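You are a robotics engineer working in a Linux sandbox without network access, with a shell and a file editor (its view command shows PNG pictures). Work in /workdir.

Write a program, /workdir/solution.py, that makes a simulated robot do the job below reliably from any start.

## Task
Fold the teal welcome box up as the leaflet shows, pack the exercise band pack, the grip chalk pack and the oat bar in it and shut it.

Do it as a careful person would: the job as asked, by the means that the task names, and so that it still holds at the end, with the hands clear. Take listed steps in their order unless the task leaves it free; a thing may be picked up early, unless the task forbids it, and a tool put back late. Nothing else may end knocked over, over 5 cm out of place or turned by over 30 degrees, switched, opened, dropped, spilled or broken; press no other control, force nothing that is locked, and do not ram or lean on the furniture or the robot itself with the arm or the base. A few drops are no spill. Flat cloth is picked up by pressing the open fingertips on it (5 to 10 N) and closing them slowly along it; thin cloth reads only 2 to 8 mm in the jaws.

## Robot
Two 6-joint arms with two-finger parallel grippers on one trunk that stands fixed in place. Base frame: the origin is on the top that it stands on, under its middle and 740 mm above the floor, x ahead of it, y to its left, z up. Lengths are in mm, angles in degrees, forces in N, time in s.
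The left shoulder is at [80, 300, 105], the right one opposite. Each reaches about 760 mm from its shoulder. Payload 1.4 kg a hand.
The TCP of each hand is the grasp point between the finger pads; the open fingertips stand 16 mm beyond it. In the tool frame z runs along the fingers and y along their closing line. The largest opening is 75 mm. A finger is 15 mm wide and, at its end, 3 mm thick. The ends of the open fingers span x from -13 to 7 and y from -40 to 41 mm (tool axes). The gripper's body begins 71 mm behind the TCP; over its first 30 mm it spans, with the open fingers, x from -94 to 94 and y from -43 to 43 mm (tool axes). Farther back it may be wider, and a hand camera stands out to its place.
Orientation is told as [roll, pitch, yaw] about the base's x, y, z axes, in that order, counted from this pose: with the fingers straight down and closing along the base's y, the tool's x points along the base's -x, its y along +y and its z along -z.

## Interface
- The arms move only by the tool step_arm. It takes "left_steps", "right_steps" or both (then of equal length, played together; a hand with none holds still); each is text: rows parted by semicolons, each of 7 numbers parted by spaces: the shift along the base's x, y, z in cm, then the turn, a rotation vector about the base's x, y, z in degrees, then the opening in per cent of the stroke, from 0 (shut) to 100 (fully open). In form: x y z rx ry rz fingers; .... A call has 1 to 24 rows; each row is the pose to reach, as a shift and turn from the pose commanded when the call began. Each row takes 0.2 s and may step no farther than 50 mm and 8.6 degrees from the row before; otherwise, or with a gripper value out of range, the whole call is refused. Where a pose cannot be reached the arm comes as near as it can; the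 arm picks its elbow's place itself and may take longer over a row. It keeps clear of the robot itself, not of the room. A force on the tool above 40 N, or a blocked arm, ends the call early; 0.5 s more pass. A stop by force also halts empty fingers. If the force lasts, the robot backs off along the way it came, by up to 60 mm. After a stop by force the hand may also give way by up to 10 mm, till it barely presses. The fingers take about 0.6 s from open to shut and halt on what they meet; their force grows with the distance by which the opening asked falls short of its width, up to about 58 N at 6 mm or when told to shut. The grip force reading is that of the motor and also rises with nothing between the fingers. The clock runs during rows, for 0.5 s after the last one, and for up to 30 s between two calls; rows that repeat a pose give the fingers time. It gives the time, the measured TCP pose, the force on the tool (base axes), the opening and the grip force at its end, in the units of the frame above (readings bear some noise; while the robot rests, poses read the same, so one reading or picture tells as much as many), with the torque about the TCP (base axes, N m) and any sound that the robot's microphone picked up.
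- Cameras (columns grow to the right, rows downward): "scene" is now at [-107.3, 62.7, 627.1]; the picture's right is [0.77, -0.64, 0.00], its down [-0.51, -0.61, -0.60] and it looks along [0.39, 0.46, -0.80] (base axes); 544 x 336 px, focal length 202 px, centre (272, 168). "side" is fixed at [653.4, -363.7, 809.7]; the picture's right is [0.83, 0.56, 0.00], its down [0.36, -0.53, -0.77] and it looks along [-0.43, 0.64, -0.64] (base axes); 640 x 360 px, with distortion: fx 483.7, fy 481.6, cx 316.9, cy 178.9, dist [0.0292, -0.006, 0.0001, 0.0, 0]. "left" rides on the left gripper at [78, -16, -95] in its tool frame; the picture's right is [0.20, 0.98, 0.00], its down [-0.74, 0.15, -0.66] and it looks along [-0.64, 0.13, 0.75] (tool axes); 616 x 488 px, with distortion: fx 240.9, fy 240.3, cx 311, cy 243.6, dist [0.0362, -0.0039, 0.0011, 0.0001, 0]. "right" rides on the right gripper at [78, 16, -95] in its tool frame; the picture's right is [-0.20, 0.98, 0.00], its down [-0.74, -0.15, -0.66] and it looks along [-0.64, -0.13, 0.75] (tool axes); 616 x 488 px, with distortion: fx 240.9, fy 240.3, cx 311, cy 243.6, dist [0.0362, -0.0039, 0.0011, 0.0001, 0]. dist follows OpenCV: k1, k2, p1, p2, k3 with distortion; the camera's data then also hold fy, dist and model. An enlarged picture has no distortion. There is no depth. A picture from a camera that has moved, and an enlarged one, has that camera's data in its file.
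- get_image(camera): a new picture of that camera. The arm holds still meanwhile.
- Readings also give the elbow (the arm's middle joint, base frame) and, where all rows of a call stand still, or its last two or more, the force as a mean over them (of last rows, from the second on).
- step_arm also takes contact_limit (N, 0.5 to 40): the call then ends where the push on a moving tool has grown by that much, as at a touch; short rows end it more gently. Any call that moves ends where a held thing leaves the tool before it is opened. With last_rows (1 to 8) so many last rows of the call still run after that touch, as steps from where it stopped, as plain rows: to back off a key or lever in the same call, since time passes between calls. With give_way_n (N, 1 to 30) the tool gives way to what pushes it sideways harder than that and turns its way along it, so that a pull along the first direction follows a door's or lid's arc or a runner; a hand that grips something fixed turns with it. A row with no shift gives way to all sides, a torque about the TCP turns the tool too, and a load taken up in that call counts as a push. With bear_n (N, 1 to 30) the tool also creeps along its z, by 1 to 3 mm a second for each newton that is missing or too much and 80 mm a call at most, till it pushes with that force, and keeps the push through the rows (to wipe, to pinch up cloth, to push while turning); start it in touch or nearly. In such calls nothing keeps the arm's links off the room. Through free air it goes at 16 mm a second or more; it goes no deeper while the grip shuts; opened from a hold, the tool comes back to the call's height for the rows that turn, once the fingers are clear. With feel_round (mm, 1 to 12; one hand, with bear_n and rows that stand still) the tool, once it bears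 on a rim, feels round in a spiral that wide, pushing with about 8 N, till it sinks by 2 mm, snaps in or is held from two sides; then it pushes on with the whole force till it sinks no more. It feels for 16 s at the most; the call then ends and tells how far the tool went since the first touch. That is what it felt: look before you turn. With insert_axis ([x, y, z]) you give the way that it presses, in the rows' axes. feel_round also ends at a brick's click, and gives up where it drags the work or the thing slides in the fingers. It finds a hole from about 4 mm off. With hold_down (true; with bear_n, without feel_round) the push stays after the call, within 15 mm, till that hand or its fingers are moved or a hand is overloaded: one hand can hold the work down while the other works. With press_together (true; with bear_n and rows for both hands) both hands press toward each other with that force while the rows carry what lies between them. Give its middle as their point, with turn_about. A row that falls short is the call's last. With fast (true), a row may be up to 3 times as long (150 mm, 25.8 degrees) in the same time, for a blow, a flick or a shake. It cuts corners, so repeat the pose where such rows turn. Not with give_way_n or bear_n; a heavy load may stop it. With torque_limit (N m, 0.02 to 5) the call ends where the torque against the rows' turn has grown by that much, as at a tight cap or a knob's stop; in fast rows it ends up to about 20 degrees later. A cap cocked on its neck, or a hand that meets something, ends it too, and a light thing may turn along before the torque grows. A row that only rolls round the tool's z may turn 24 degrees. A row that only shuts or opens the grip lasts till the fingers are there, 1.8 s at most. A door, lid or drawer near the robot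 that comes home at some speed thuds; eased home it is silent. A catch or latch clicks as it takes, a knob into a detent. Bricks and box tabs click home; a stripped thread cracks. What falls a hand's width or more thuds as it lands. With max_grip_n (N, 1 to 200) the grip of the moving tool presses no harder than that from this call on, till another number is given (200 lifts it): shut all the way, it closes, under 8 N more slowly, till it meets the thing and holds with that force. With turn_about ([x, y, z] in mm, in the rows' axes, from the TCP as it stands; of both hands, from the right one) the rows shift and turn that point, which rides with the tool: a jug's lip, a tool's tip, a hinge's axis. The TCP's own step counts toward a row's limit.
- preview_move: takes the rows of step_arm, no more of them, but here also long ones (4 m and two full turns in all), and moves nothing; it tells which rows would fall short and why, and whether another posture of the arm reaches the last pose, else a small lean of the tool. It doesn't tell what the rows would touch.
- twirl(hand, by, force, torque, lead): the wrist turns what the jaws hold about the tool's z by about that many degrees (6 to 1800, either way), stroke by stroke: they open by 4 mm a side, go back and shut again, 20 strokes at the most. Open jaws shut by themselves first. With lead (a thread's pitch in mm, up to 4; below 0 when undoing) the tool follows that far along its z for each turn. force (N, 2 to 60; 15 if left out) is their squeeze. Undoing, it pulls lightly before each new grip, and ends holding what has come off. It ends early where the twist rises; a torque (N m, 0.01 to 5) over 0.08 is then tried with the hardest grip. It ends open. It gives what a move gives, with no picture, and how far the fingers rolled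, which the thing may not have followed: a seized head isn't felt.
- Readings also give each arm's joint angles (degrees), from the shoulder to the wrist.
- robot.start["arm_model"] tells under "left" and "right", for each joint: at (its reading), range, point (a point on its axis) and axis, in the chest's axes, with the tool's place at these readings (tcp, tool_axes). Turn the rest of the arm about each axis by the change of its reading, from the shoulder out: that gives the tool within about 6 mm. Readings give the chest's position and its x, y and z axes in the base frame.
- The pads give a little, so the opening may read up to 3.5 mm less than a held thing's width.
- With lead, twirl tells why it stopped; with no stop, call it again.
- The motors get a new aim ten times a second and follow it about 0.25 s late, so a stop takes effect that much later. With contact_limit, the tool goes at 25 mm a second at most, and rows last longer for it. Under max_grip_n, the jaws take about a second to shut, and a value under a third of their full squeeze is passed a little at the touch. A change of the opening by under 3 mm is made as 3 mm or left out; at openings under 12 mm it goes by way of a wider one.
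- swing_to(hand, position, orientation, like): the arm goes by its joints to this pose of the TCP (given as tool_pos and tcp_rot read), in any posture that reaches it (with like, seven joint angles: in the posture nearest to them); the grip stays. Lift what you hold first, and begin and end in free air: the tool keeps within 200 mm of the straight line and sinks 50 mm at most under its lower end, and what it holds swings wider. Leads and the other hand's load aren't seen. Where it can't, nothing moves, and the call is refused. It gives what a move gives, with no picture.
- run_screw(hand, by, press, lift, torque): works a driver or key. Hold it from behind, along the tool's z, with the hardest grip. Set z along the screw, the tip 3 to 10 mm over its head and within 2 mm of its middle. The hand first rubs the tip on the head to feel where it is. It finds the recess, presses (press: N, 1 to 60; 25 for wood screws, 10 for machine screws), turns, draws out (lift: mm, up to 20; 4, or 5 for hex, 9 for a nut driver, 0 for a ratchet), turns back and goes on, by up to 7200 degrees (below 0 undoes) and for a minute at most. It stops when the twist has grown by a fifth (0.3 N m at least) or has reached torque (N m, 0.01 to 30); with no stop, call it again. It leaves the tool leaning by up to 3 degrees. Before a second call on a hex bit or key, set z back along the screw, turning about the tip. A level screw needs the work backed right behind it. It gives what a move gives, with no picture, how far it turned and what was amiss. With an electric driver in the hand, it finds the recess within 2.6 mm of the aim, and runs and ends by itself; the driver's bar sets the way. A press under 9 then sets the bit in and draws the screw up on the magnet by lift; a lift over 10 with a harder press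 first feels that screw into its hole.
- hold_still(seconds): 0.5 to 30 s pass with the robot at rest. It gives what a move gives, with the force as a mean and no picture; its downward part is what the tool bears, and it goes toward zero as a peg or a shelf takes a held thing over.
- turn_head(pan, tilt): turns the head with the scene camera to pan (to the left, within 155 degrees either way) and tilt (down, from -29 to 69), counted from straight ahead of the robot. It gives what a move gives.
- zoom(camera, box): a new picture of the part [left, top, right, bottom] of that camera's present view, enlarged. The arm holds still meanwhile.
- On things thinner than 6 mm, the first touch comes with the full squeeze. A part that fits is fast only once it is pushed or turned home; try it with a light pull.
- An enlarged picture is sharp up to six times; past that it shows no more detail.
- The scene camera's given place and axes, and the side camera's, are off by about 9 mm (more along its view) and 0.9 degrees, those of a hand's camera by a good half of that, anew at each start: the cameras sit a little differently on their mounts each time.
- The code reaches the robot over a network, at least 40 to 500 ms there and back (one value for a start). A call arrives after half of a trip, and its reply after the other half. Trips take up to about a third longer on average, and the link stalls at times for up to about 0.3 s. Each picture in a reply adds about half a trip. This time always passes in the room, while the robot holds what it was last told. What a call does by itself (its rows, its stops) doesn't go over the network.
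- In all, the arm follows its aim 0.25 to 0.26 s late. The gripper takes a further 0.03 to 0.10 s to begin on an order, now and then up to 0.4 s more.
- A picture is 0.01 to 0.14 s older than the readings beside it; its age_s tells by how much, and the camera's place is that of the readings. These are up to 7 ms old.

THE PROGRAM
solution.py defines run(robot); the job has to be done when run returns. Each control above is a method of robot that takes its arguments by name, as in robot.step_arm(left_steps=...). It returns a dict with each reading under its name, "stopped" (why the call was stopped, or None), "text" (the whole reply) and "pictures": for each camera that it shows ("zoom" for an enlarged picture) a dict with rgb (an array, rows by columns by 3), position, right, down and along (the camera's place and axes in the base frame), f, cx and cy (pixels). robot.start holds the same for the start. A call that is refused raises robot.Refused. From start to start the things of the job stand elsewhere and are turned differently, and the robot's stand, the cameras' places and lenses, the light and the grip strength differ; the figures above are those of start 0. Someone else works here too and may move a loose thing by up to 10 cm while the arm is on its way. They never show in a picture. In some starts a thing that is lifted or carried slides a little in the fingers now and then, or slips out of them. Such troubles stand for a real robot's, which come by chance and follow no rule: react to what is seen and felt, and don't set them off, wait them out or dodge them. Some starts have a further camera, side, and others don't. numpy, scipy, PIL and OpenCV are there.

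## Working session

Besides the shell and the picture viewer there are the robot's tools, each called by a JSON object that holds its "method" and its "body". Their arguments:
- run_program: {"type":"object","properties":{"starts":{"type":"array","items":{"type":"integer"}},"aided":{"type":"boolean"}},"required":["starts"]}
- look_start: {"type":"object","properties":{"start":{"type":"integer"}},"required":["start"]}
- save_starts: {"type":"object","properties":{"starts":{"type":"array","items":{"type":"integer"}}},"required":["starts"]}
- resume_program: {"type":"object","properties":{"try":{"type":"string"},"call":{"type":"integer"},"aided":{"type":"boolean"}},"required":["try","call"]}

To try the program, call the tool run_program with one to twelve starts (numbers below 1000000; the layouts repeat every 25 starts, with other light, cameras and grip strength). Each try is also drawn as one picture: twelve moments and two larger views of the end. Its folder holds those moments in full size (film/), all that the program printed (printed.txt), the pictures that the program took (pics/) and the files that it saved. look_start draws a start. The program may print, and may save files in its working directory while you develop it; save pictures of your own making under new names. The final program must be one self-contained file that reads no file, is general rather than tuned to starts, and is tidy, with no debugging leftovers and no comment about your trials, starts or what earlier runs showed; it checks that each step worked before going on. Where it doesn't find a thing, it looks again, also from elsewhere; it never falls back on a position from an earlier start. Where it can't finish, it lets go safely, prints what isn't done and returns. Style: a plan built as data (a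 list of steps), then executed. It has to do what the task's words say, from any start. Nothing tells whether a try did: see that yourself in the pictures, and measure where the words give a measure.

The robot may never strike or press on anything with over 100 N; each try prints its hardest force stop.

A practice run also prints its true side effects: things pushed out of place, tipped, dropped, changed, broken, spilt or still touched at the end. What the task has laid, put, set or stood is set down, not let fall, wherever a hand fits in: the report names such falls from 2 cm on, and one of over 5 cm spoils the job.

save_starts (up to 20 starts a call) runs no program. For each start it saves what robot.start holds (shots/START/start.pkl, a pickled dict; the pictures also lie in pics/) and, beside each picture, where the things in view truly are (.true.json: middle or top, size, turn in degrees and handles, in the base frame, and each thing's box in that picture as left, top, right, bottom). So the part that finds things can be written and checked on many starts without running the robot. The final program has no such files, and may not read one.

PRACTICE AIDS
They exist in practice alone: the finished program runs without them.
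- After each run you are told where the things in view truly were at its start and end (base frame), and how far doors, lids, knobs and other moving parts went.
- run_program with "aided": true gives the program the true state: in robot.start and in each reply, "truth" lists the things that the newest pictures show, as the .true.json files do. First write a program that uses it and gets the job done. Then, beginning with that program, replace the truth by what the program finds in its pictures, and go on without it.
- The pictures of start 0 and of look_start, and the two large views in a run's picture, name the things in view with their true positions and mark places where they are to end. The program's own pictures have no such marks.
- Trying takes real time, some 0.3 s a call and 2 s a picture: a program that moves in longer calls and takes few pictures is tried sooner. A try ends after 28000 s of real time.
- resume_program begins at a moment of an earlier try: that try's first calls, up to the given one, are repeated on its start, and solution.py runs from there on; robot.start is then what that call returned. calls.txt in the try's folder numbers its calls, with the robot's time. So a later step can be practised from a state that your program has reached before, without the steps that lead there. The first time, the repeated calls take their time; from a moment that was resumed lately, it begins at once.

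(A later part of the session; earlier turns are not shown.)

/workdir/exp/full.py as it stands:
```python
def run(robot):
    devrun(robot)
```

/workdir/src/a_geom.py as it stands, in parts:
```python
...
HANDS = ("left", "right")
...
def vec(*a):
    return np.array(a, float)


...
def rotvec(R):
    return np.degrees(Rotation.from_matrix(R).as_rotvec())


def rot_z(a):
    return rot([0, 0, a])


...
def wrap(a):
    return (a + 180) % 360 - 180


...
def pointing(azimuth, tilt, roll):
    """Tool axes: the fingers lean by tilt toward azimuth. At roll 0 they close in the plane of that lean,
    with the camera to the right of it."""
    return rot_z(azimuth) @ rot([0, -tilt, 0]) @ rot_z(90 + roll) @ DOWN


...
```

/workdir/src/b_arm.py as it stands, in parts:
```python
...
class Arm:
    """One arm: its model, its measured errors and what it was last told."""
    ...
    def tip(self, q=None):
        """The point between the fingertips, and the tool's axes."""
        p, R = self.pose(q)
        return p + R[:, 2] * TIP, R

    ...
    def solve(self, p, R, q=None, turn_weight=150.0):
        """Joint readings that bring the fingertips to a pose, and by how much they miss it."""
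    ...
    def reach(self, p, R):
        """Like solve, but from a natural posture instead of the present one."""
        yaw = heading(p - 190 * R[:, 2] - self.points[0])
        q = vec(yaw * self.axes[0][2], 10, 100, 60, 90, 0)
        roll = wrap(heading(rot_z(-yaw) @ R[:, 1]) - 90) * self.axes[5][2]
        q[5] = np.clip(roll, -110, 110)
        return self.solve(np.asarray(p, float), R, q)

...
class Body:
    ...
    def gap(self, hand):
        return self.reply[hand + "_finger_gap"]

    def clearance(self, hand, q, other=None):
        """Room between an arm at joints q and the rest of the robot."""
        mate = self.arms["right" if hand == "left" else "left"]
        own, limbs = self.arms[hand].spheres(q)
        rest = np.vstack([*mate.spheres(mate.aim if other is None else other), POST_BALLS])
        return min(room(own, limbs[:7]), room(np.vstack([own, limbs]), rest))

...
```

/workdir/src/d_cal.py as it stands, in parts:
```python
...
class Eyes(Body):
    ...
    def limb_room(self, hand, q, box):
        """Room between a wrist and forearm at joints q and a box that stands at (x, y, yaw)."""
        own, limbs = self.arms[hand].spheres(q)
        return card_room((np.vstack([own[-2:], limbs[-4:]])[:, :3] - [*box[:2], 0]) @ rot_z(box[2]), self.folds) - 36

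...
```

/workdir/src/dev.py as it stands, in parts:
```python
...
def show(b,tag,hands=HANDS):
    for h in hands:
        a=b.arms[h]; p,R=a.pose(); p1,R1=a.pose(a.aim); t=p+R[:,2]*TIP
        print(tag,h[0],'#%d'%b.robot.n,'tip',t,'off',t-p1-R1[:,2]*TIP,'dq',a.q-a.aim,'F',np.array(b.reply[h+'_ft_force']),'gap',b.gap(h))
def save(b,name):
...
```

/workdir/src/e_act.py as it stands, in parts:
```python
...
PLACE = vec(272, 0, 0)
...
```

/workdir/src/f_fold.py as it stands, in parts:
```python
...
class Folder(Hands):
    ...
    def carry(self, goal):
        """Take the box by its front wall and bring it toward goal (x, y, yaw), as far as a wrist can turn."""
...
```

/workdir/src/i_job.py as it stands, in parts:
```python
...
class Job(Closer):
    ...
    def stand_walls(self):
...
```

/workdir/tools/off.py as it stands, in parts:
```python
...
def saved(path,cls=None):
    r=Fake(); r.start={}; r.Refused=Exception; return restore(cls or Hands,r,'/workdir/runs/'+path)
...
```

{"method": "run_program", "body": {"starts": [0,2,3], "aided": true}}

```text
start 0: the program ran to its end; ended at 890 s after 458 calls; force stops 1, the hardest at 40 N; side effects: none; picture: runs/061_start0/film.png
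truly, at the start (base frame, mm): teal welcome box middle [217.0, 220.0, 2.0], turned 87.0 degrees; exercise band pack middle [54.0, 572.0, 17.0], turned 91.0 degrees; teal welcome box inside top [213.0, 220.0, 3.0], turned 87.0 degrees; grip chalk pack middle [143.0, 567.0, 17.0], turned 87.0 degrees; oat bar middle [228.0, 563.0, 16.0], turned 84.0 degrees; teal welcome box right front ear middle [304.0, 323.0, 2.0], turned to -0.0 degrees (shut 90.0, open 0.0); teal welcome box front wall middle [299.0, 215.0, 2.0], turned to 0.0 degrees (shut 90.0, open 0.0); teal welcome box right outer wall middle [223.0, 337.0, 2.0], turned to -0.0 degrees (shut 90.0, open 0.0); teal welcome box right wall top middle [225.0, 369.0, 2.0], turned to 0.0 degrees (shut 90.0, open 0.0); teal welcome box right inner wall middle [227.0, 401.0, 2.0], turned to 0.0 degrees (shut 90.0, open 0.0); teal welcome box left front ear middle [292.0, 106.0, 2.0], turned to -0.0 degrees (shut 90.0, open 0.0); teal welcome box right back ear middle [141.0, 333.0, 2.0], turned to 0.0 degrees (shut 90.0, open 0.0); teal welcome box left outer wall middle [210.0, 102.0, 2.0], turned to -0.0 degrees (shut 90.0, open 0.0); teal welcome box back wall middle [133.0, 225.0, 2.0], turned to -0.0 degrees (shut 90.0, open 0.0); teal welcome box left wall top middle [208.0, 70.0, 2.0], turned to 0.0 degrees (shut 90.0, open 0.0); teal welcome box left inner wall middle [206.0, 38.0, 2.0], turned to 0.0 degrees (shut 90.0, open 0.0)
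truly, at the end (base frame, mm): teal welcome box middle [256.0, 5.0, 2.0], turned -95.0 degrees; exercise band pack middle [261.0, 3.0, 12.0], turned -93.0 degrees; teal welcome box inside top [260.0, 5.0, 3.0], turned -95.0 degrees; grip chalk pack middle [263.0, 0.0, 29.0], turned -93.0 degrees; oat bar middle [261.0, 1.0, 45.0], turned -92.0 degrees; teal welcome box left wall top middle [263.0, 90.0, 60.0], turned to 89.6 degrees (shut 90.0, open 0.0); teal welcome box left front ear middle [232.0, 93.0, 30.0], turned to 89.5 degrees (shut 90.0, open 0.0); teal welcome box left outer wall middle [263.0, 93.0, 31.0], turned to 89.5 degrees (shut 90.0, open 0.0); teal welcome box left inner wall middle [263.0, 86.0, 31.0], turned to 89.6 degrees (shut 90.0, open 0.0); teal welcome box right wall top middle [248.0, -80.0, 60.0], turned to 88.2 degrees (shut 90.0, open 0.0); teal welcome box right outer wall middle [248.0, -83.0, 31.0], turned to 89.5 degrees (shut 90.0, open 0.0); welcome box board middle [148.0, 567.0, 4.0], turned 87.0 degrees; teal welcome box left back ear middle [292.0, 87.0, 29.0], turned to 89.5 degrees (shut 90.0, open 0.0); teal welcome box left lid wing middle [262.0, 78.0, 36.0], turned to 99.9 degrees (shut 90.0, open 0.0); teal welcome box right back ear middle [278.0, -82.0, 29.0], turned to 89.5 degrees (shut 90.0, open 0.0); teal welcome box right front ear middle [218.0, -77.0, 30.0], turned to 89.5 degrees (shut 90.0, open 0.0)
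truly, parts that move: teal welcome box right front ear turns from 90 (shut) to 0 (open) degrees: -0 at the start, -8.4 to 157.4 on the way, 89.5 at the end; teal welcome box front wall turns from 90 (shut) to 0 (open) degrees: 0 at the start, 0 to 140.5 on the way, 89.1 at the end; teal welcome box right outer wall turns from 90 (shut) to 0 (open) degrees: -0 at the start, -0.1 to 90.5 on the way, 89.5 at the end; teal welcome box right wall top turns from 90 (shut) to 0 (open) degrees: 0 at the start, 0 to 98.1 on the way, 88.2 at the end; teal welcome box right inner wall turns from 90 (shut) to 0 (open) degrees: 0 at the start, 0 to 108.5 on the way, 91.1 at the end; teal welcome box left front ear turns from 90 (shut) to 0 (open) degrees: -0 at the start, -8.4 to 159.7 on the way, 89.5 at the end; teal welcome box right back ear turns from 90 (shut) to 0 (open) degrees: 0 at the start, -0.7 to 157.3 on the way, 89.5 at the end; teal welcome box left outer wall turns from 90 (shut) to 0 (open) degrees: -0 at the start, -0.2 to 90.6 on the way, 89.5 at the end
                                                                                                                                                                                                                                                                                                                                                                                                                                                                                                                                                                                                                                                                                                                                                                                                                                                                                                                                                                                                                                                                                                                                                                                                                                                                                                                                                                       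                                                                                                                                                                                                                                                                                                                                                                                                                                                                                                                                                                                                                                                                                                                                                                                                                                                                 
9#351 box 263,7,2 y-2 t0 bw | 10#373 box 263,7,2 y-2 t0 bw | 11#425 box 255,5,2 y-3 t0 bw | 12#458 box 256,5,2 y-5 t0 bw
box 256,5,2 y-5 t0 bw?=91 fw?=89 lbe=90 lfe=90 liw=90 llw=100 low=90 lwt=90 l?=91 rbe=90 rfe=90 riw?=91 rlw?=94 row=90 rwt=88 tf?=88 exerc [261.   3.  12.] y-93 t0 grip  [263.   0.  29.] y-93 t0 oat b [261.   1.  45.] y-92 t0

start 2: the program ran to its end; ended at 6 s after 5 calls; force stops 0; side effects: none; picture: runs/061_start2/film.png
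truly, at the start (base frame, mm): teal welcome box middle [234.0, 227.0, 2.0], turned 75.0 degrees; exercise band pack middle [53.0, 546.0, 17.0], turned 121.0 degrees; teal welcome box inside top [230.0, 228.0, 3.0], turned 75.0 degrees; grip chalk pack middle [133.0, 587.0, 17.0], turned 117.0 degrees; oat bar middle [209.0, 626.0, 16.0], turned 114.0 degrees; teal welcome box right front ear middle [341.0, 310.0, 2.0], turned to -0.0 degrees (shut 90.0, open 0.0); teal welcome box front wall middle [314.0, 205.0, 2.0], turned to 0.0 degrees (shut 90.0, open 0.0); teal welcome box right outer wall middle [265.0, 340.0, 2.0], turned to -0.0 degrees (shut 90.0, open 0.0); teal welcome box right wall top middle [274.0, 372.0, 2.0], turned to 0.0 degrees (shut 90.0, open 0.0); teal welcome box right inner wall middle [282.0, 402.0, 2.0], turned to 0.0 degrees (shut 90.0, open 0.0); teal welcome box right back ear middle [184.0, 353.0, 2.0], turned to 0.0 degrees (shut 90.0, open 0.0); teal welcome box left front ear middle [284.0, 101.0, 2.0], turned to -0.0 degrees (shut 90.0, open 0.0); teal welcome box back wall middle [154.0, 249.0, 2.0], turned to -0.0 degrees (shut 90.0, open 0.0); teal welcome box left outer wall middle [203.0, 114.0, 2.0], turned to -0.0 degrees (shut 90.0, open 0.0); teal welcome box left wall top middle [194.0, 82.0, 2.0], turned to 0.0 degrees (shut 90.0, open 0.0); teal welcome box right lid wing middle [101.0, 365.0, 2.0], turned to 0.0 degrees (shut 90.0, open 0.0)
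truly, at the end (base frame, mm): teal welcome box middle [234.0, 227.0, 2.0], turned 75.0 degrees; exercise band pack middle [53.0, 546.0, 17.0], turned 121.0 degrees; teal welcome box inside top [230.0, 228.0, 3.0], turned 75.0 degrees; grip chalk pack middle [133.0, 587.0, 17.0], turned 117.0 degrees; oat bar middle [209.0, 626.0, 16.0], turned 114.0 degrees; teal welcome box right inner wall middle [282.0, 402.0, 2.0], turned to 0.0 degrees (shut 90.0, open 0.0); teal welcome box right wall top middle [274.0, 372.0, 2.0], turned to 0.0 degrees (shut 90.0, open 0.0); teal welcome box right outer wall middle [265.0, 340.0, 2.0], turned to -0.0 degrees (shut 90.0, open 0.0); teal welcome box right back ear middle [184.0, 353.0, 2.0], turned to 0.0 degrees (shut 90.0, open 0.0); teal welcome box right front ear middle [341.0, 310.0, 2.0], turned to -0.0 degrees (shut 90.0, open 0.0); teal welcome box right lid wing middle [101.0, 365.0, 2.0], turned to 0.0 degrees (shut 90.0, open 0.0); teal welcome box back wall middle [154.0, 249.0, 2.0], turned to -0.0 degrees (shut 90.0, open 0.0); welcome box board middle [138.0, 589.0, 4.0], turned 117.0 degrees; teal welcome box lid middle [75.0, 270.0, 2.0], turned to -0.0 degrees (shut 90.0, open 0.0); teal welcome box front wall middle [314.0, 205.0, 2.0], turned to 0.0 degrees (shut 90.0, open 0.0); teal welcome box tuck flap middle [0.0, 291.0, 2.0], turned to -0.0 degrees (shut 90.0, open 0.0)
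truly, parts that move: teal welcome box right front ear turns from 90 (shut) to 0 (open) degrees: -0 at the start, -0 to -0 on the way, -0 at the end; teal welcome box front wall turns from 90 (shut) to 0 (open) degrees: 0 at the start, 0 to 0 on the way, 0 at the end; teal welcome box right outer wall turns from 90 (shut) to 0 (open) degrees: -0 at the start, -0 to -0 on the way, -0 at the end; teal welcome box right wall top turns from 90 (shut) to 0 (open) degrees: 0 at the start, 0 to 0 on the way, 0 at the end; teal welcome box right inner wall turns from 90 (shut) to 0 (open) degrees: 0 at the start, 0 to 0 on the way, 0 at the end; teal welcome box right back ear turns from 90 (shut) to 0 (open) degrees: 0 at the start, 0 to 0 on the way, 0 at the end; teal welcome box left front ear turns from 90 (shut) to 0 (open) degrees: -0 at the start, -0 to -0 on the way, -0 at the end; teal welcome box back wall turns from 90 (shut) to 0 (open) degrees: -0 at the start, -0 to -0 on the way, -0 at the end
                                                                                                                                                                                                                                                                                                                                                                                                                                                                                                                                                                                                                                                                                                                                                                                                                                                                                                                                                                                                                                                                                                                                                                                                                                                                                                                                                                                                                                     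                                                                                                                                                                                                                                                                                                                                                                                                                                                                                                                                                                                                                                                                                                                                                                                                                                                                                                                                           
FAILED 0 lay the blank out: the flat box does not slide into place | 0#5 box 234,227,2 y165 t0
box 234,227,2 y165 t0  exerc [ 53. 546.  17.] y121 t0 grip  [133. 587.  17.] y117 t0 oat b [209. 626.  16.] y114 t0

start 3: the program ran to its end; ended at 302 s after 139 calls; force stops 0; side effects: none; picture: runs/061_start3/film.png
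truly, at the start (base frame, mm): teal welcome box middle [229.0, 235.0, 2.0], turned 101.0 degrees; exercise band pack middle [30.0, 503.0, 17.0], turned 116.0 degrees; teal welcome box inside top [225.0, 234.0, 3.0], turned 101.0 degrees; grip chalk pack middle [113.0, 537.0, 17.0], turned 112.0 degrees; oat bar middle [192.0, 569.0, 16.0], turned 109.0 degrees; teal welcome box front wall middle [310.0, 251.0, 2.0], turned to 0.0 degrees (shut 90.0, open 0.0); teal welcome box right front ear middle [288.0, 358.0, 2.0], turned to -0.0 degrees (shut 90.0, open 0.0); teal welcome box left front ear middle [330.0, 144.0, 2.0], turned to -0.0 degrees (shut 90.0, open 0.0); teal welcome box right outer wall middle [206.0, 351.0, 2.0], turned to -0.0 degrees (shut 90.0, open 0.0); teal welcome box right wall top middle [200.0, 382.0, 2.0], turned to 0.0 degrees (shut 90.0, open 0.0); teal welcome box left outer wall middle [252.0, 120.0, 2.0], turned to -0.0 degrees (shut 90.0, open 0.0); teal welcome box right inner wall middle [194.0, 413.0, 2.0], turned to 0.0 degrees (shut 90.0, open 0.0); teal welcome box left wall top middle [258.0, 88.0, 2.0], turned to 0.0 degrees (shut 90.0, open 0.0); teal welcome box back wall middle [148.0, 219.0, 2.0], turned to -0.0 degrees (shut 90.0, open 0.0); teal welcome box left inner wall middle [264.0, 57.0, 2.0], turned to 0.0 degrees (shut 90.0, open 0.0); teal welcome box right back ear middle [128.0, 326.0, 2.0], turned to 0.0 degrees (shut 90.0, open 0.0)
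truly, at the end (base frame, mm): teal welcome box middle [301.0, 55.0, 2.0], turned 180.0 degrees; exercise band pack middle [30.0, 503.0, 17.0], turned 116.0 degrees; teal welcome box inside top [301.0, 51.0, 3.0], turned 180.0 degrees; grip chalk pack middle [113.0, 537.0, 17.0], turned 112.0 degrees; oat bar middle [192.0, 569.0, 16.0], turned 109.0 degrees; teal welcome box right front ear middle [193.0, 113.0, 29.0], turned to -1.1 degrees (shut 90.0, open 0.0); teal welcome box front wall middle [302.0, 112.0, 30.0], turned to 83.0 degrees (shut 90.0, open 0.0); welcome box board middle [118.0, 539.0, 4.0], turned 112.0 degrees; teal welcome box left front ear middle [410.0, 112.0, 29.0], turned to -1.1 degrees (shut 90.0, open 0.0); teal welcome box right outer wall middle [184.0, 56.0, 2.0], turned to 0.0 degrees (shut 90.0, open 0.0); teal welcome box right wall top middle [152.0, 56.0, 2.0], turned to -0.0 degrees (shut 90.0, open 0.0); teal welcome box right inner wall middle [120.0, 56.0, 2.0], turned to 0.0 degrees (shut 90.0, open 0.0); teal welcome box right lid wing middle [203.0, -20.0, 111.0], turned to 0.3 degrees (shut 90.0, open 0.0); teal welcome box lid middle [301.0, -20.0, 110.0], turned to 0.6 degrees (shut 90.0, open 0.0); teal welcome box tuck flap middle [301.0, -34.0, 186.0], turned to 1.4 degrees (shut 90.0, open 0.0); teal welcome box right back ear middle [192.0, -4.0, 29.0], turned to -1.4 degrees (shut 90.0, open 0.0)
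truly, parts that move: teal welcome box front wall turns from 90 (shut) to 0 (open) degrees: 0 at the start, 0 to 139.8 on the way, 83 at the end; teal welcome box right front ear turns from 90 (shut) to 0 (open) degrees: -0 at the start, -7 to 0.3 on the way, -1.1 at the end; teal welcome box left front ear turns from 90 (shut) to 0 (open) degrees: -0 at the start, -7 to 0.1 on the way, -1.1 at the end; teal welcome box right outer wall turns from 90 (shut) to 0 (open) degrees: -0 at the start, -0 to 0.1 on the way, 0 at the end; teal welcome box right wall top turns from 90 (shut) to 0 (open) degrees: 0 at the start, 0 to 0 on the way, -0 at the end; teal welcome box left outer wall turns from 90 (shut) to 0 (open) degrees: -0 at the start, -0.4 to 0.1 on the way, -0.4 at the end; teal welcome box right inner wall turns from 90 (shut) to 0 (open) degrees: 0 at the start, 0 to 0 on the way, 0 at the end; teal welcome box left wall top turns from 90 (shut) to 0 (open) degrees: 0 at the start, 0 to 0 on the way, -0 at the end
                                                                                                                                                                                                                                                                                                                                                                                                                                                                                                                                                                                                                                                                                                                                                                                                                                                                                                                                                                                                                                                                                                                                                                                                                                                                                                                                                                                                              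                                                                                                                                                                                                                                                                                                                                                                                                                                                                                                                                                                                                                                                                                                                                                                                                                                                                                        
1#91 box 299,60,2 y-90 t0  | 2#138 box 301,55,2 y-90 t0  | FAILED 3 turn the box: the right arm does not reach [267. 109.  77.] | 3#139 box 301,55,2 y-90 t0 
box 301,55,2 y-90 t0 bw?=79 fw=83 exerc [ 30. 503.  17.] y116 t0 grip  [113. 537.  17.] y112 t0 oat b [192. 569.  16.] y109 t0
```

```bash
cd /workdir && ls -l --time-style=full-iso runs/061_start*/*.pkl runs/061_start*/film.png | awk '{print $7,$9}' | cut -c1-8,19- | sort; ls runs/061_start0/pics | wc -l; grep -v "^    " runs/061_start0/printed.txt | cut -c1-260 | head -90
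```

```text
00:00:00 runs/061_start0/film.png
00:00:00 runs/061_start2/film.png
00:00:00 runs/061_start3/film.png
10:44:49 runs/061_start2/fail.pkl
10:45:51 runs/061_start0/s0.pkl
10:45:55 runs/061_start3/s0.pkl
10:46:58 runs/061_start0/s1.pkl
10:47:34 runs/061_start3/s1.pkl
10:49:17 runs/061_start0/s2.pkl
10:49:58 runs/061_start0/s3.pkl
10:50:05 runs/061_start3/s2.pkl
10:50:06 runs/061_start3/fail.pkl
10:51:24 runs/061_start0/s4.pkl
10:53:14 runs/061_start0/s5.pkl
10:55:43 runs/061_start0/s6.pkl
10:57:16 runs/061_start0/s7.pkl
10:57:55 runs/061_start0/s8.pkl
10:58:31 runs/061_start0/s9.pkl
10:59:03 runs/061_start0/s10.pkl
11:01:50 runs/061_start0/s11.pkl
11:02:48 runs/061_start0/s12.pkl
116
STEP 0 lay the blank out t=0 cpu=1
[214.4 210.5 176.4] box 217,220,2 y177 t0 
ANCHOR left [ 0.4 -0.6  0.8 -0.7 -0.4  1.4]
[ 229.6  145.2 -146.5] box 231,146,2 y-146 t0 
ANCHOR left [ 0.4  0.1 -0.1 -0.3  0.1  2.3]
[ 266.8   81.9 -110.6] box 273,81,2 y-111 t0 
[296.6  60.3 -91.5] box 308,60,2 y-92 t0 
CHECKPOINT s0 call 44
STEP 1 measure the arms t=66 cpu=5
tips True
tips True
[303.8  54.4 -91.9] box 308,60,2 y-92 t0 
[303.8  54.4 -91.9]
[ 2.2 -8.2 -1.6 -1.   0.3  0. ]
[ -3.7  -6.2   2.3  -0.3  -0.1  -0.7   0.7   1.3  -1.1  -1.8  -0.9   0.1 -12.2   3.8   0.2   0.1  -1.   -0.1  -0.5  -1.    0.3   1.2   0.2   0.3   0.1   0.6]
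[ 3.6  4.5  2.   0.8 -0.1  0.3 -1.   0.7  1.4  2.6 -1.7  0.3  8.5 -2.5 -2.8  0.1 -1.1 -0.1  0.4 -0.4 -0.7  0.   0.1  0.2  0.1 -0. ]
19
174.72402869405045
CHECKPOINT s1 call 83
STEP 2 stand the front and back walls up t=131 cpu=15
  seen #130 [303.6  49.2 -92.7] 265/297 f=84(0.3,36/36) b=78(0.4,1/1) l=0(0.5,3/4) t=1(0.5,44/47) | box 308,55,2 y-92 t0 bw=78 fw=83
CHECKPOINT s2 call 130
STEP 3 turn the box t=239 cpu=18
  tight swing right -3.805902364751553 [np.float64(68.01597191436105), np.float64(24.731779839510622)] 15
  seen #140 [275.   -1.4  -0.3] 294/366 f=81(0.3,67/72) b=72(0.6,2/2) l=-0(1.0,1/4) t=1(3.0,6/48) | box 279,1,2 y0 t0 bw?=72 fw?=82
CHECKPOINT s3 call 140
STEP 4 fold the left ears in t=273 cpu=26
  seen #158 [275.2  -1.2  -0.2] 213/276 f=81(0.3,70/72) b=67(0.4,1/2) lbe=93(0.7,12/12) | box 279,1,2 y0 t0 bw=67 fw=82 lbe=92
  seen #169 [275.1  -1.4  -0.1] 185/251 f=77(0.3,61/72) b=67(0.5,1/2) lfe=97(1.1,9/9) | box 279,1,2 y0 t0 bw=67 fw=76 lbe=92 lfe=95
  seen #173 [274.8  -1.7  -0.2] 262/371 f=77(0.3,40/72) b=67(0.3,3/4) lfe=97(1.0,9/9) lbe=93(0.6,13/14) | box 279,1,2 y0 t0 bw?=67 fw?=76 lbe=92 lfe=95
CHECKPOINT s4 call 173
STEP 5 fold the right ears in t=349 cpu=29
  seen #190 [275.3  -2.3  -0.3] 186/272 f=76(0.3,55/72) b=68(0.4,0/4) rbe=96(0.9,6/6) | box 279,1,2 y0 t0 bw=68 fw=76 lbe=92 lfe=95 rbe=94
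  seen #201 [275.3  -2.4  -0.4] 157/239 f=76(0.3,53/74) b=68(0.4,0/4) rfe=95(1.0,9/9) | box 280,0,2 y0 t0 bw=68 fw=75 lbe=92 lfe=95 rbe=94 rfe=94
  seen #205 [275.3  -2.3  -0.3] 273/373 f=76(0.3,52/74) b=68(0.3,2/6) rfe=95(1.0,9/9) rbe=95(0.9,7/7) | box 280,0,2 y0 t0 bw?=68 fw?=75 lbe=92 lfe=95 rbe=94 rfe=94
CHECKPOINT s5 call 205
STEP 6 roll the left wall over t=424 cpu=33
  seen #210 [269.7   4.4   0.1] 183/256 f=92(0.4,53/55) b=68(0.4,1/2) | box 273,7,2 y1 t1 bw=68 fw=91 lbe?=92 lfe=95 rbe=94 rfe=94
STOP call 214 stopped in row 2 (left hand): the force on the tool passed its limit at 40 N (the readings
  seen #226 [269.6  -0.6  -1.4] 123/185 f=83(0.4,64/71) b=68(1.8,0/2) l=-0(2.7,0/2) | box 273,3,2 y-1 t0 bw=68 fw=84 lbe=92 lfe=95 liw=27 low=81 lwt=66 rbe=94 rfe=94
ANCHOR right [ 1.2 -0.9  1.6  0.1  0.3  0.8]
  SOUND 253 heard: click, click
ANCHOR left [-0.   1.6  0.7 -0.4 -0.4 -0.7]
  seen #259 [263.    1.1  -2. ] 277/304 f=87(0.3,70/71) b=89(0.5,0/4) l=-1(0.7,2/4) | box 266,4,2 y-1 t0 bw?=88 fw?=88 lbe?=89 lfe=89 liw=89 low=90 lwt=90 rbe?=94 rfe=94
CHECKPOINT s6 call 259
STEP 7 roll the right wall over t=517 cpu=39
  seen #264 [260.9   0.4  -1.8] 205/222 f=91(0.4,58/60) b=89(0.1,0/4) | box 264,3,2 y-1 t0 bw=88 fw=91 lbe=90 lfe=90 liw=89 low=90 lwt=90 rbe=94 rfe=94
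STOP call 284 stopped in row 3 (right hand): the held thing left the tool; the commanded pose is now the
ANCHOR left [-0.5  1.6 -0.2  1.1  0.3  0.6]
  SOUND 300 heard: click, click
ANCHOR right [-0.5  0.1  0.4  0.7 -1.3  1. ]
  seen #306 [259.    4.2  -2.4] 244/272 f=90(0.4,77/87) b=91(0.5,0/0) l=-2(0.7,2/4) | box 262,7,2 y-2 t0 bw?=89 fw?=91 lbe=90 lfe=90 liw=90 low=90 lwt=90 rbe?=90 rfe=90 riw?=91 row=90 rwt=88
CHECKPOINT s7 call 306
STEP 8 pack the exercise band pack t=593 cpu=44
  pack exercise band pack (array([ 59.4, 577.5, 269.3]), np.float64(0.43654245678245357))
  touch [ 59.4 577.5   9.9] [ 58.9 579.1   9.9]
  shut 41.6 6.8
exerc [ 55. 576.  48.] y91 t1 grip  [143. 567.  17.] y87 t0 oat b [228. 563.  16.] y84 t0
  seen #318 [259.    4.1  -2.4] 246/272  | box 262,7,2 y-2 t0 bw=89 fw=91 lbe?=90 lfe?=90 liw?=90 low?=90 lwt?=90 rbe=90 rfe=90 riw=91 row=90 rwt=88
CHECKPOINT s8 call 328
STEP 9 pack the grip chalk pack t=630 cpu=46
  pack grip chalk pack (array([147.2, 569.4,  85.2]), np.float64(0.5719301542507834))
  touch [147.2 569.4   9.5] [146.7 570.9   9.5]
  shut 39.7 7.1
exerc [267.   6.  12.] y-92 t0 grip  [143. 570.  48.] y87 t1 oat b [228. 563.  16.] y84 t0
  seen #341 [260.    4.1  -2.4] 243/272  | box 263,7,2 y-2 t0 bw=89 fw=91 lbe?=90 lfe?=90 liw?=90 low?=90 lwt?=90 rbe=90 rfe=90 riw=91 row=90 rwt=88
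CHECKPOINT s9 call 351
STEP 10 pack the oat bar t=669 cpu=48
  pack oat bar (array([231.8, 564. , 261.9]), np.float64(0.3390407335883102))
  touch [231.8 564.    9.2] [230.3 566.6   9.2]
  shut 31.7 7.2
exerc [267.   6.  12.] y-92 t0 grip  [268.   3.  29.] y-91 t0 oat b [227. 565.  49.] y84 t1
  seen #363 [260.    4.1  -2.4] 245/272  | box 263,7,2 y-2 t0 bw=89 fw=91 lbe?=90 lfe?=90 liw?=90 low?=90 lwt?=90 rbe=90 rfe=90 riw=91 row=90 rwt=88
CHECKPOINT s10 call 373
STEP 11 fold the wings and the tuck in t=706 cpu=50
  seen #377 [259.8   4.4  -2.4] 248/273 l=-2(0.3,2/4) t=1(0.8,46/48) | box 263,7,2 y-2 t0 bw?=89 fw?=91 lbe=90 lfe=90 liw=90 low=90 lwt=90 rbe?=90 rfe=90 riw?=91 row=90 rwt=88
exerc [267.   6.  12.] y-92 t0 grip  [269.   3.  29.] y-91 t0 oat b [266.   3.  45.] y-91 t0
  seen #399 [255.6   4.3  -3.8] 223/254 l=-2(0.4,2/8) t=-2(1.2,46/48) lw=101(0.6,13/13) | box 259,7,2 y-3 t0 bw?=90 fw?=91 lbe=90 lfe=90 liw=90 llw?=100 low=90 lwt=90 rbe=90 rfe=90 riw?=91 row=90 rwt=88
  seen #425 [252.2   2.5  -3.9] 227/258 l=-0(0.2,2/10) t=46(0.5,65/71) lw=101(0.6,13/13) rw=96(0.8,7/7) | box 255,5,2 y-3 t0 bw?=90 fw?=90 lbe=90 lfe=90 liw=90 llw?=100 low=90 lwt=90 l?=2 rbe=90 rfe=90 riw=91 rlw?=94 row=90 rwt=88 tf?=46
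CHECKPOINT s11 call 425
STEP 12 shut the lid t=836 cpu=54
  tight swing left -1.651239144911104 [np.float64(11.991900132811876), np.float64(68.00988266152632)] 15
ANCHOR right [-0.6 -0.4  0.5  1.7 -0.5 -1.5]
  seen #458 [251.7   2.   -5.3] 162/219 l=92(0.3,58/62) | box 256,5,2 y-5 t0 bw?=91 fw?=89 lbe=90 lfe=90 liw=90 llw=100 low=90 lwt=90 l?=91 rbe=90 rfe=90 riw?=91 rlw?=94 row=90 rwt=88 tf?=88
CHECKPOINT s12 call 458
9#351 box 263,7,2 y-2 t0 bw | 10#373 box 263,7,2 y-2 t0 bw | 11#425 box 255,5,2 y-3 t0 bw | 12#458 box 256,5,2 y-5 t0 bw
box 256,5,2 y-5 t0 bw?=91 fw?=89 lbe=90 lfe=90 liw=90 llw=100 low=90 lwt=90 l?=91 rbe=90 rfe=90 riw?=91 rlw?=94 row=90 rwt=88 tf?=88 exerc [261.   3.  12.] y-93 t0 grip  [263.   0.  29.] y-93 t0 oat b [261.   1.  45.] y-92 t0
```

```bash
cd /workdir && cat > tmp/t1.py <<'E'
exec(open('/workdir/tools/off.py').read())
for run in ('061_start3','061_start0'):
    b=saved(run+'/s2.pkl',Job); print(b.box,b.folds); goal=PLACE
    start, turn = b.box.copy(), wrap(goal[2] - b.box[2])
    def held(box, y, roll, z=37):
        return rot_z(box[2]) @ vec(-54, y, z) + [*box[:2], 0], pointing(box[2], 0, roll)
    for hand, y, roll, by in [(h, y, r, t) for h in HANDS for y in (-32, 32) for r in (0, 180) for t in (turn,)]:
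        arm, way = b.arms[hand], []
        q,m0 = arm.reach(*held(start, y, roll)); q0=q
        for t in np.linspace(0, 1, 19):
            box = start + vec(*(goal[:2] - start[:2]), by) * t
            q, miss = arm.solve(*held(box, y, roll), q)
            c=(b.clearance(hand, q), b.limb_room(hand, q, box))
            if miss > 1 or abs(q[5]) > 110 or min(c) < 15: break
            way.append(box)
        print(hand,y,roll,len(way),q0,'%.1f'%m0,q,'%.1f'%miss,np.array(c),'up %.1f'%arm.reach(*held(start,y,roll,77))[1])
print(arm.lo,arm.hi)
E
python3 tmp/t1.py; grep -v "^    " runs/061_start3/printed.txt | cut -c1-220 | head -30
```

```text
[298.7  54.4 -90.2] {'front': np.float64(83.0809729888714), 'back': np.float64(78.60985272251766), 'lid': np.float64(0.9264269699001582), 'tuck': np.float64(0.6791773082666585)}
left -32 0 12 [ 36.9  13.3 106.1  62.   90.3  35.3] 0.0 [ 52.7  10.4 109.5  61.4  90.1 110.9] 0.0 [152.2  48.8] up 0.0
left -32 180 0 [  55.9    0.7  121.3   59.7   95.8 -116.5] 29.3 [  55.9    0.7  121.3   59.7   95.8 -116.5] 29.3 [139.8  35.2] up 29.4
left 32 0 14 [31.1 24.6 90.9 65.9 90.4 29.6] 0.0 [ 44.9   4.9 115.9  60.6  90.2 113.1] 0.0 [159.7  49.1] up 0.0
left 32 180 0 [  49.3   11.8  109.6   61.    98.8 -116.5] 48.9 [  49.3   11.8  109.6   61.    98.8 -116.5] 48.9 [176.5  19.4] up 49.0
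right -32 0 19 [56.6 53.3 42.9 85.3 88.5 56.3] 0.0 [ 60.7  19.5  98.1  64.7  88.4 -29.4] 0.0 [120.5  67. ] up 9.7
right -32 180 0 [  66.1   39.9   66.4   75.3   88.3 -113.4] 0.0 [  66.1   39.9   66.4   75.3   88.3 -113.4] 0.0 [101.3  79.4] up 0.0
right 32 0 0 [50.7 69.7 11.6 86.5 88.7 50.6] 12.9 [50.7 69.7 11.6 86.5 88.7 50.6] 12.9 [127.  -18.9] up 23.0
right 32 180 0 [  59.9   49.3   50.3   82.    89.6 -116.5] 9.2 [  59.9   49.3   50.3   82.    89.6 -116.5] 9.2 [99.3 41.5] up 11.0
[303.6  49.2 -92.7] {'front': np.float64(83.55655241199806), 'back': np.float64(78.2047098237608), 'lid': np.float64(0.44051755881404503), 'tuck': np.float64(1.1155756792371128)}
left -32 0 12 [ 35.8  15.6 103.7  63.2  90.1  33.4] 0.0 [ 51.1  11.1 109.2  62.1  90.  110.3] 0.0 [156.6  47.8] up 0.0
left -32 180 0 [  55.     3.   120.    60.2   97.1 -116.5] 36.3 [  55.     3.   120.    60.2   97.1 -116.5] 36.3 [144.   36.4] up 36.5
left 32 0 14 [30.6 27.4 87.1 67.9 90.2 28.3] 0.0 [ 43.4   5.7 115.6  61.1  90.  112.9] 0.1 [159.4  47.7] up 0.0
left 32 180 0 [  48.6   14.5  107.1   62.4   99.8 -116.5] 54.6 [  48.6   14.5  107.1   62.4   99.8 -116.5] 54.6 [178.6  21.7] up 54.8
right -32 0 19 [58.9 50.9 45.5 79.2 90.8 60.4] 0.0 [ 65.   18.2  97.8  59.9  90.7 -26.1] 0.0 [128.6  96.8] up 4.7
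right -32 180 1 [  68.9   39.3   65.5   70.7   90.7 -109.3] 0.0 [  69.2   36.3   70.5   68.8   90.7 -114.1] 0.0 [104.  109.4] up 0.0
right 32 0 0 [52.6 62.1 24.6 86.5 90.7 54.3] 7.0 [52.6 62.1 24.6 86.5 90.7 54.3] 7.0 [128.4  -1. ] up 16.7
right 32 180 0 [  61.5   46.8   52.8   76.    90.8 -116.5] 0.4 [  61.5   46.8   52.8   76.    90.8 -116.5] 0.4 [100.3  57.6] up 0.7
[-146.5  -86.5    3.5  -86.5    3.5 -116.5] [171.5 116.5 173.5  86.5 176.5 116.5]
STEP 0 lay the blank out t=0 cpu=1
[ 216.7  235.6 -168.4] box 229,235,2 y-169 t0 
[ 242.9  191.6 -144. ] box 254,184,2 y-145 t0 
ANCHOR left [ 0.2 -0.2 -0.4 -0.2 -0.2  1.4]
[ 279.8  116.8 -103.7] box 296,108,2 y-104 t0 
[303.   64.2 -87.6] box 323,55,2 y-88 t0 
CHECKPOINT s0 call 42
STEP 1 measure the arms t=76 cpu=5
tips True
tips True
ANCHOR left [-0.  -0.2  0.2  0.4  0.3  1.9]
[323.3  56.1 -87.8] box 323,55,2 y-88 t0 
[296.6  60.  -89.8] box 299,60,2 y-90 t0 
[296.6  60.  -89.8]
[ 10.3 -11.8   8.9   0.1  -0.1   0.2]
[ 5.5  1.4 -1.6 -0.1  0.  -0.7 -0.   0.7  0.1 -1.1 -0.7  0.9 -7.5  2.  -0.8 -0.1 -0.8  0.  -0.5  0.  -0.2  1.9  0.   0.4  0.  -0.1]
[-1.2  0.6 -5.3  0.5 -0.2  0.1  0.   1.   0.5 -2.1  0.8  1.  -7.1  2.5 -1.   0.7 -1.4  0.   1.1  0.  -0.5  1.3  1.3  0.4  0.1 -0. ]
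20
324.4822130911615
CHECKPOINT s1 call 91
STEP 2 stand the front and back walls up t=178 cpu=19
  seen #138 [298.7  54.4 -90.2] 222/292 f=83(0.3,36/36) b=79(0.4,1/1) l=1(0.6,1/4) t=1(0.7,33/45) | box 301,55,2 y-90 t0 bw?=79 fw=83
CHECKPOINT s2 call 138
STEP 3 turn the box t=299 cpu=21
Traceback (most recent call last):
  File "solution.py", line 1701, in devrun
  File "solution.py", line 1524, in attempt
  File "solution.py", line 1561, in turn_box
  File "solution.py", line 1102, in carry
  File "solution.py", line 925, in go
```

```bash
cd /workdir && cat > tools/dry.py <<'E'
exec(open('/workdir/tools/off.py').read())
import collections
def look(*a,**k): pass
def items(b): return ''
W=collections.defaultdict(lambda:[0,999,999,999])
_line=Arm.line
def where():
    f=sys._getframe(2); names=[]
    while f:
        n=f.f_code.co_name
        if n not in ('move','play','line','line2','go','go_to','swing','sweep','follow','<module>','<listcomp>','<dictcomp>','attempt','dry','where'): names.append(n)
        f=f.f_back
    return '<'.join(names[:2])
def line2(s,poses,*a,**k):
    rows=_line(s,poses,*a,**k)
    m=np.linalg.norm(s.tip(rows[-1][0])[0]-poses[-1][0])+0.7*np.linalg.norm(rotvec(s.tip(rows[-1][0])[1]@poses[-1][1].T))
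    w=W[where()+':'+s.hand[0]]; w[0]=max(w[0],m); return rows
Arm.line=line2
class Dry(Job):
    def play(s,free=False,**rows):
        rows={h:r for h,r in rows.items() if h in HANDS}
        for k in range(max(len(r) for r in rows.values())):
            for h,r in rows.items():
                a=s.arms[h]; a.aim,a.grip,a.push=r[min(k,len(r)-1)]; a.q=a.told=a.aim
            for h in rows:
                a=s.arms[h]; w=W[where()+':'+h[0]]; w[1]=min(w[1],s.clearance(h,a.aim)); w[3]=min(w[3],np.minimum(a.aim-a.lo,a.hi-a.aim).min())
                if s.box is not None: w[2]=min(w[2],s.limb_room(h,a.aim,s.box))
        for h in rows: s.reply[h+'_ft_force']=-s.arms[h].push; s.reply[h+'_finger_gap']=s.arms[h].grip*.75
    def observe(s,*a,**k): pass
    def face(s,*a): pass
    def dwell(s,*a): pass
    def trim(s,*a,**k): pass
    def anchor(s,*a): pass
def dry(path,box,action,*args):
    b=saved(path,Dry)
    if box is not None: b.box=np.array(box,float)
    try: action(b,*args); return b,''
    except Trouble as e: return b,str(e)
def report(show=lambda w:w[0]>2 or w[1]<25 or w[2]<10):
    print('   ',' ; '.join('%s miss%.0f clr%.0f limb%.0f'%(k,*w[:3]) for k,w in W.items() if show(w))); W.clear()
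E
cat > tmp/t1.py <<'E'
exec(open('/workdir/tools/dry.py').read())
for y in (0,20,40,60,80):
  for x,yaw in ((300,-90),(294,-95),(306,-85)):
    def act(b): b.stand_walls(); b.folds.update(front=83,back=78); b.carry(PLACE)
    b,e=dry('061_start3/s1.pkl',(x,y,yaw),act); print(x,y,yaw,e,b.box); report()
E
time python3 tmp/t1.py
```

```text
  tight swing right -12.499997399966086 [np.float64(68.00131921337592), np.float64(32.12504746046156)] 15
300 0 -90 the right arm finds no free way [300.   0. -90.]
    pin<stand_walls:r miss0 clr24 limb112 ; bend_wall<stand_walls:r miss0 clr51 limb-5 ; let_up<stand_walls:r miss0 clr51 limb9 ; park<stand_walls:l miss0 clr19 limb198 ; park<stand_walls:r miss0 clr18 limb159
  tight swing right -13.568109637185854 [np.float64(68.00131921337592), np.float64(32.12508320521423)] 15
294 0 -95 the right arm finds no free way [294.   0. -95.]
    pin<stand_walls:r miss0 clr24 limb115 ; bend_wall<stand_walls:r miss0 clr51 limb-8 ; let_up<stand_walls:r miss0 clr51 limb3 ; park<stand_walls:l miss0 clr19 limb201 ; park<stand_walls:r miss0 clr18 limb159
  tight swing right -11.498417982330611 [np.float64(68.00131921337592), np.float64(32.12505556338468)] 15
306 0 -85 the right arm finds no free way [306.   0. -85.]
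    bend_wall<stand_walls:r miss0 clr51 limb-3 ; park<stand_walls:l miss0 clr19 limb195 ; park<stand_walls:r miss0 clr18 limb160
300 20 -90  [272.   0.   0.]
    pin<stand_walls:r miss0 clr24 limb114 ; bend_wall<stand_walls:r miss0 clr51 limb-6 ; let_up<stand_walls:r miss0 clr51 limb6 ; park<stand_walls:l miss0 clr19 limb197 ; park<stand_walls:r miss0 clr18 limb162 ; park<carry:r miss0 clr18 limb117
294 20 -95  [272.   0.   0.]
    pin<stand_walls:r miss0 clr23 limb117 ; bend_wall<stand_walls:r miss0 clr51 limb-10 ; let_up<stand_walls:r miss0 clr51 limb0 ; park<stand_walls:l miss0 clr19 limb199 ; park<stand_walls:r miss0 clr18 limb146 ; park<carry:r miss0 clr18 limb117
306 20 -85  [272.   0.   0.]
    pin<stand_walls:r miss0 clr25 limb111 ; bend_wall<stand_walls:r miss0 clr51 limb-4 ; park<stand_walls:l miss0 clr19 limb194 ; park<stand_walls:r miss0 clr18 limb162 ; park<carry:r miss0 clr18 limb117
300 40 -90  [272.   0.   0.]
    pin<stand_walls:r miss0 clr25 limb116 ; lift_front<stand_walls:l miss0 clr25 limb139 ; bend_wall<stand_walls:r miss0 clr51 limb-8 ; let_up<stand_walls:r miss0 clr51 limb4 ; park<stand_walls:l miss0 clr19 limb196 ; park<stand_walls:r miss0 clr18 limb163 ; park<carry:r miss0 clr18 limb117
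294 40 -95  [272.   0.   0.]
    pin<stand_walls:r miss0 clr24 limb118 ; bend_wall<stand_walls:r miss0 clr52 limb-11 ; let_up<stand_walls:r miss0 clr52 limb-2 ; park<stand_walls:l miss0 clr19 limb198 ; park<stand_walls:r miss0 clr18 limb142 ; park<carry:r miss0 clr18 limb117
306 40 -85  [272.   0.   0.]
    bend_wall<stand_walls:r miss0 clr51 limb-5 ; park<stand_walls:l miss0 clr19 limb193 ; park<stand_walls:r miss0 clr18 limb166 ; park<carry:r miss0 clr18 limb117
300 60 -90 the right arm does not reach [268. 114.  77.] [300.  60. -90.]
    pin<stand_walls:r miss0 clr25 limb117 ; lift_front<stand_walls:l miss0 clr25 limb138 ; bend_wall<stand_walls:r miss0 clr51 limb-9 ; let_up<stand_walls:r miss0 clr51 limb2 ; park<stand_walls:l miss0 clr19 limb195 ; park<stand_walls:r miss0 clr18 limb162
294 60 -95 the right arm does not reach [267. 117.  77.] [294.  60. -95.]
    pin<stand_walls:r miss0 clr24 limb120 ; bend_wall<stand_walls:r miss0 clr52 limb-13 ; let_up<stand_walls:r miss0 clr52 limb-4 ; park<stand_walls:l miss0 clr19 limb197 ; park<stand_walls:r miss0 clr18 limb139
306 60 -85  [281.4  16.7 -23.6]
    lift_front<stand_walls:l miss0 clr24 limb139 ; bend_wall<stand_walls:r miss0 clr51 limb-6 ; let_up<stand_walls:r miss0 clr51 limb8 ; park<stand_walls:l miss0 clr19 limb192 ; park<stand_walls:r miss0 clr18 limb169 ; park<carry:l miss0 clr19 limb94
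300 80 -90  [279.8  22.2 -25. ]
    pin<stand_walls:r miss0 clr25 limb118 ; bend_wall<stand_walls:r miss0 clr51 limb-10 ; let_up<stand_walls:r miss0 clr51 limb0 ; park<stand_walls:l miss0 clr19 limb194 ; park<stand_walls:r miss0 clr18 limb161 ; park<carry:l miss0 clr19 limb93
294 80 -95  [278.1  22.2 -26.4]
    pin<stand_walls:r miss0 clr24 limb121 ; bend_wall<stand_walls:r miss0 clr52 limb-14 ; let_up<stand_walls:r miss0 clr52 limb-6 ; park<stand_walls:l miss0 clr19 limb196 ; park<stand_walls:r miss0 clr18 limb136 ; park<carry:l miss0 clr19 limb93
306 80 -85  [281.4  22.2 -23.6]
    lift_front<stand_walls:l miss0 clr24 limb138 ; bend_wall<stand_walls:r miss0 clr51 limb-7 ; let_up<stand_walls:r miss0 clr51 limb6 ; park<stand_walls:l miss0 clr19 limb191 ; park<stand_walls:r miss0 clr18 limb168 ; park<carry:l miss0 clr19 limb94
real	0m43.717s
user	0m43.772s
sys	0m0.120s
```

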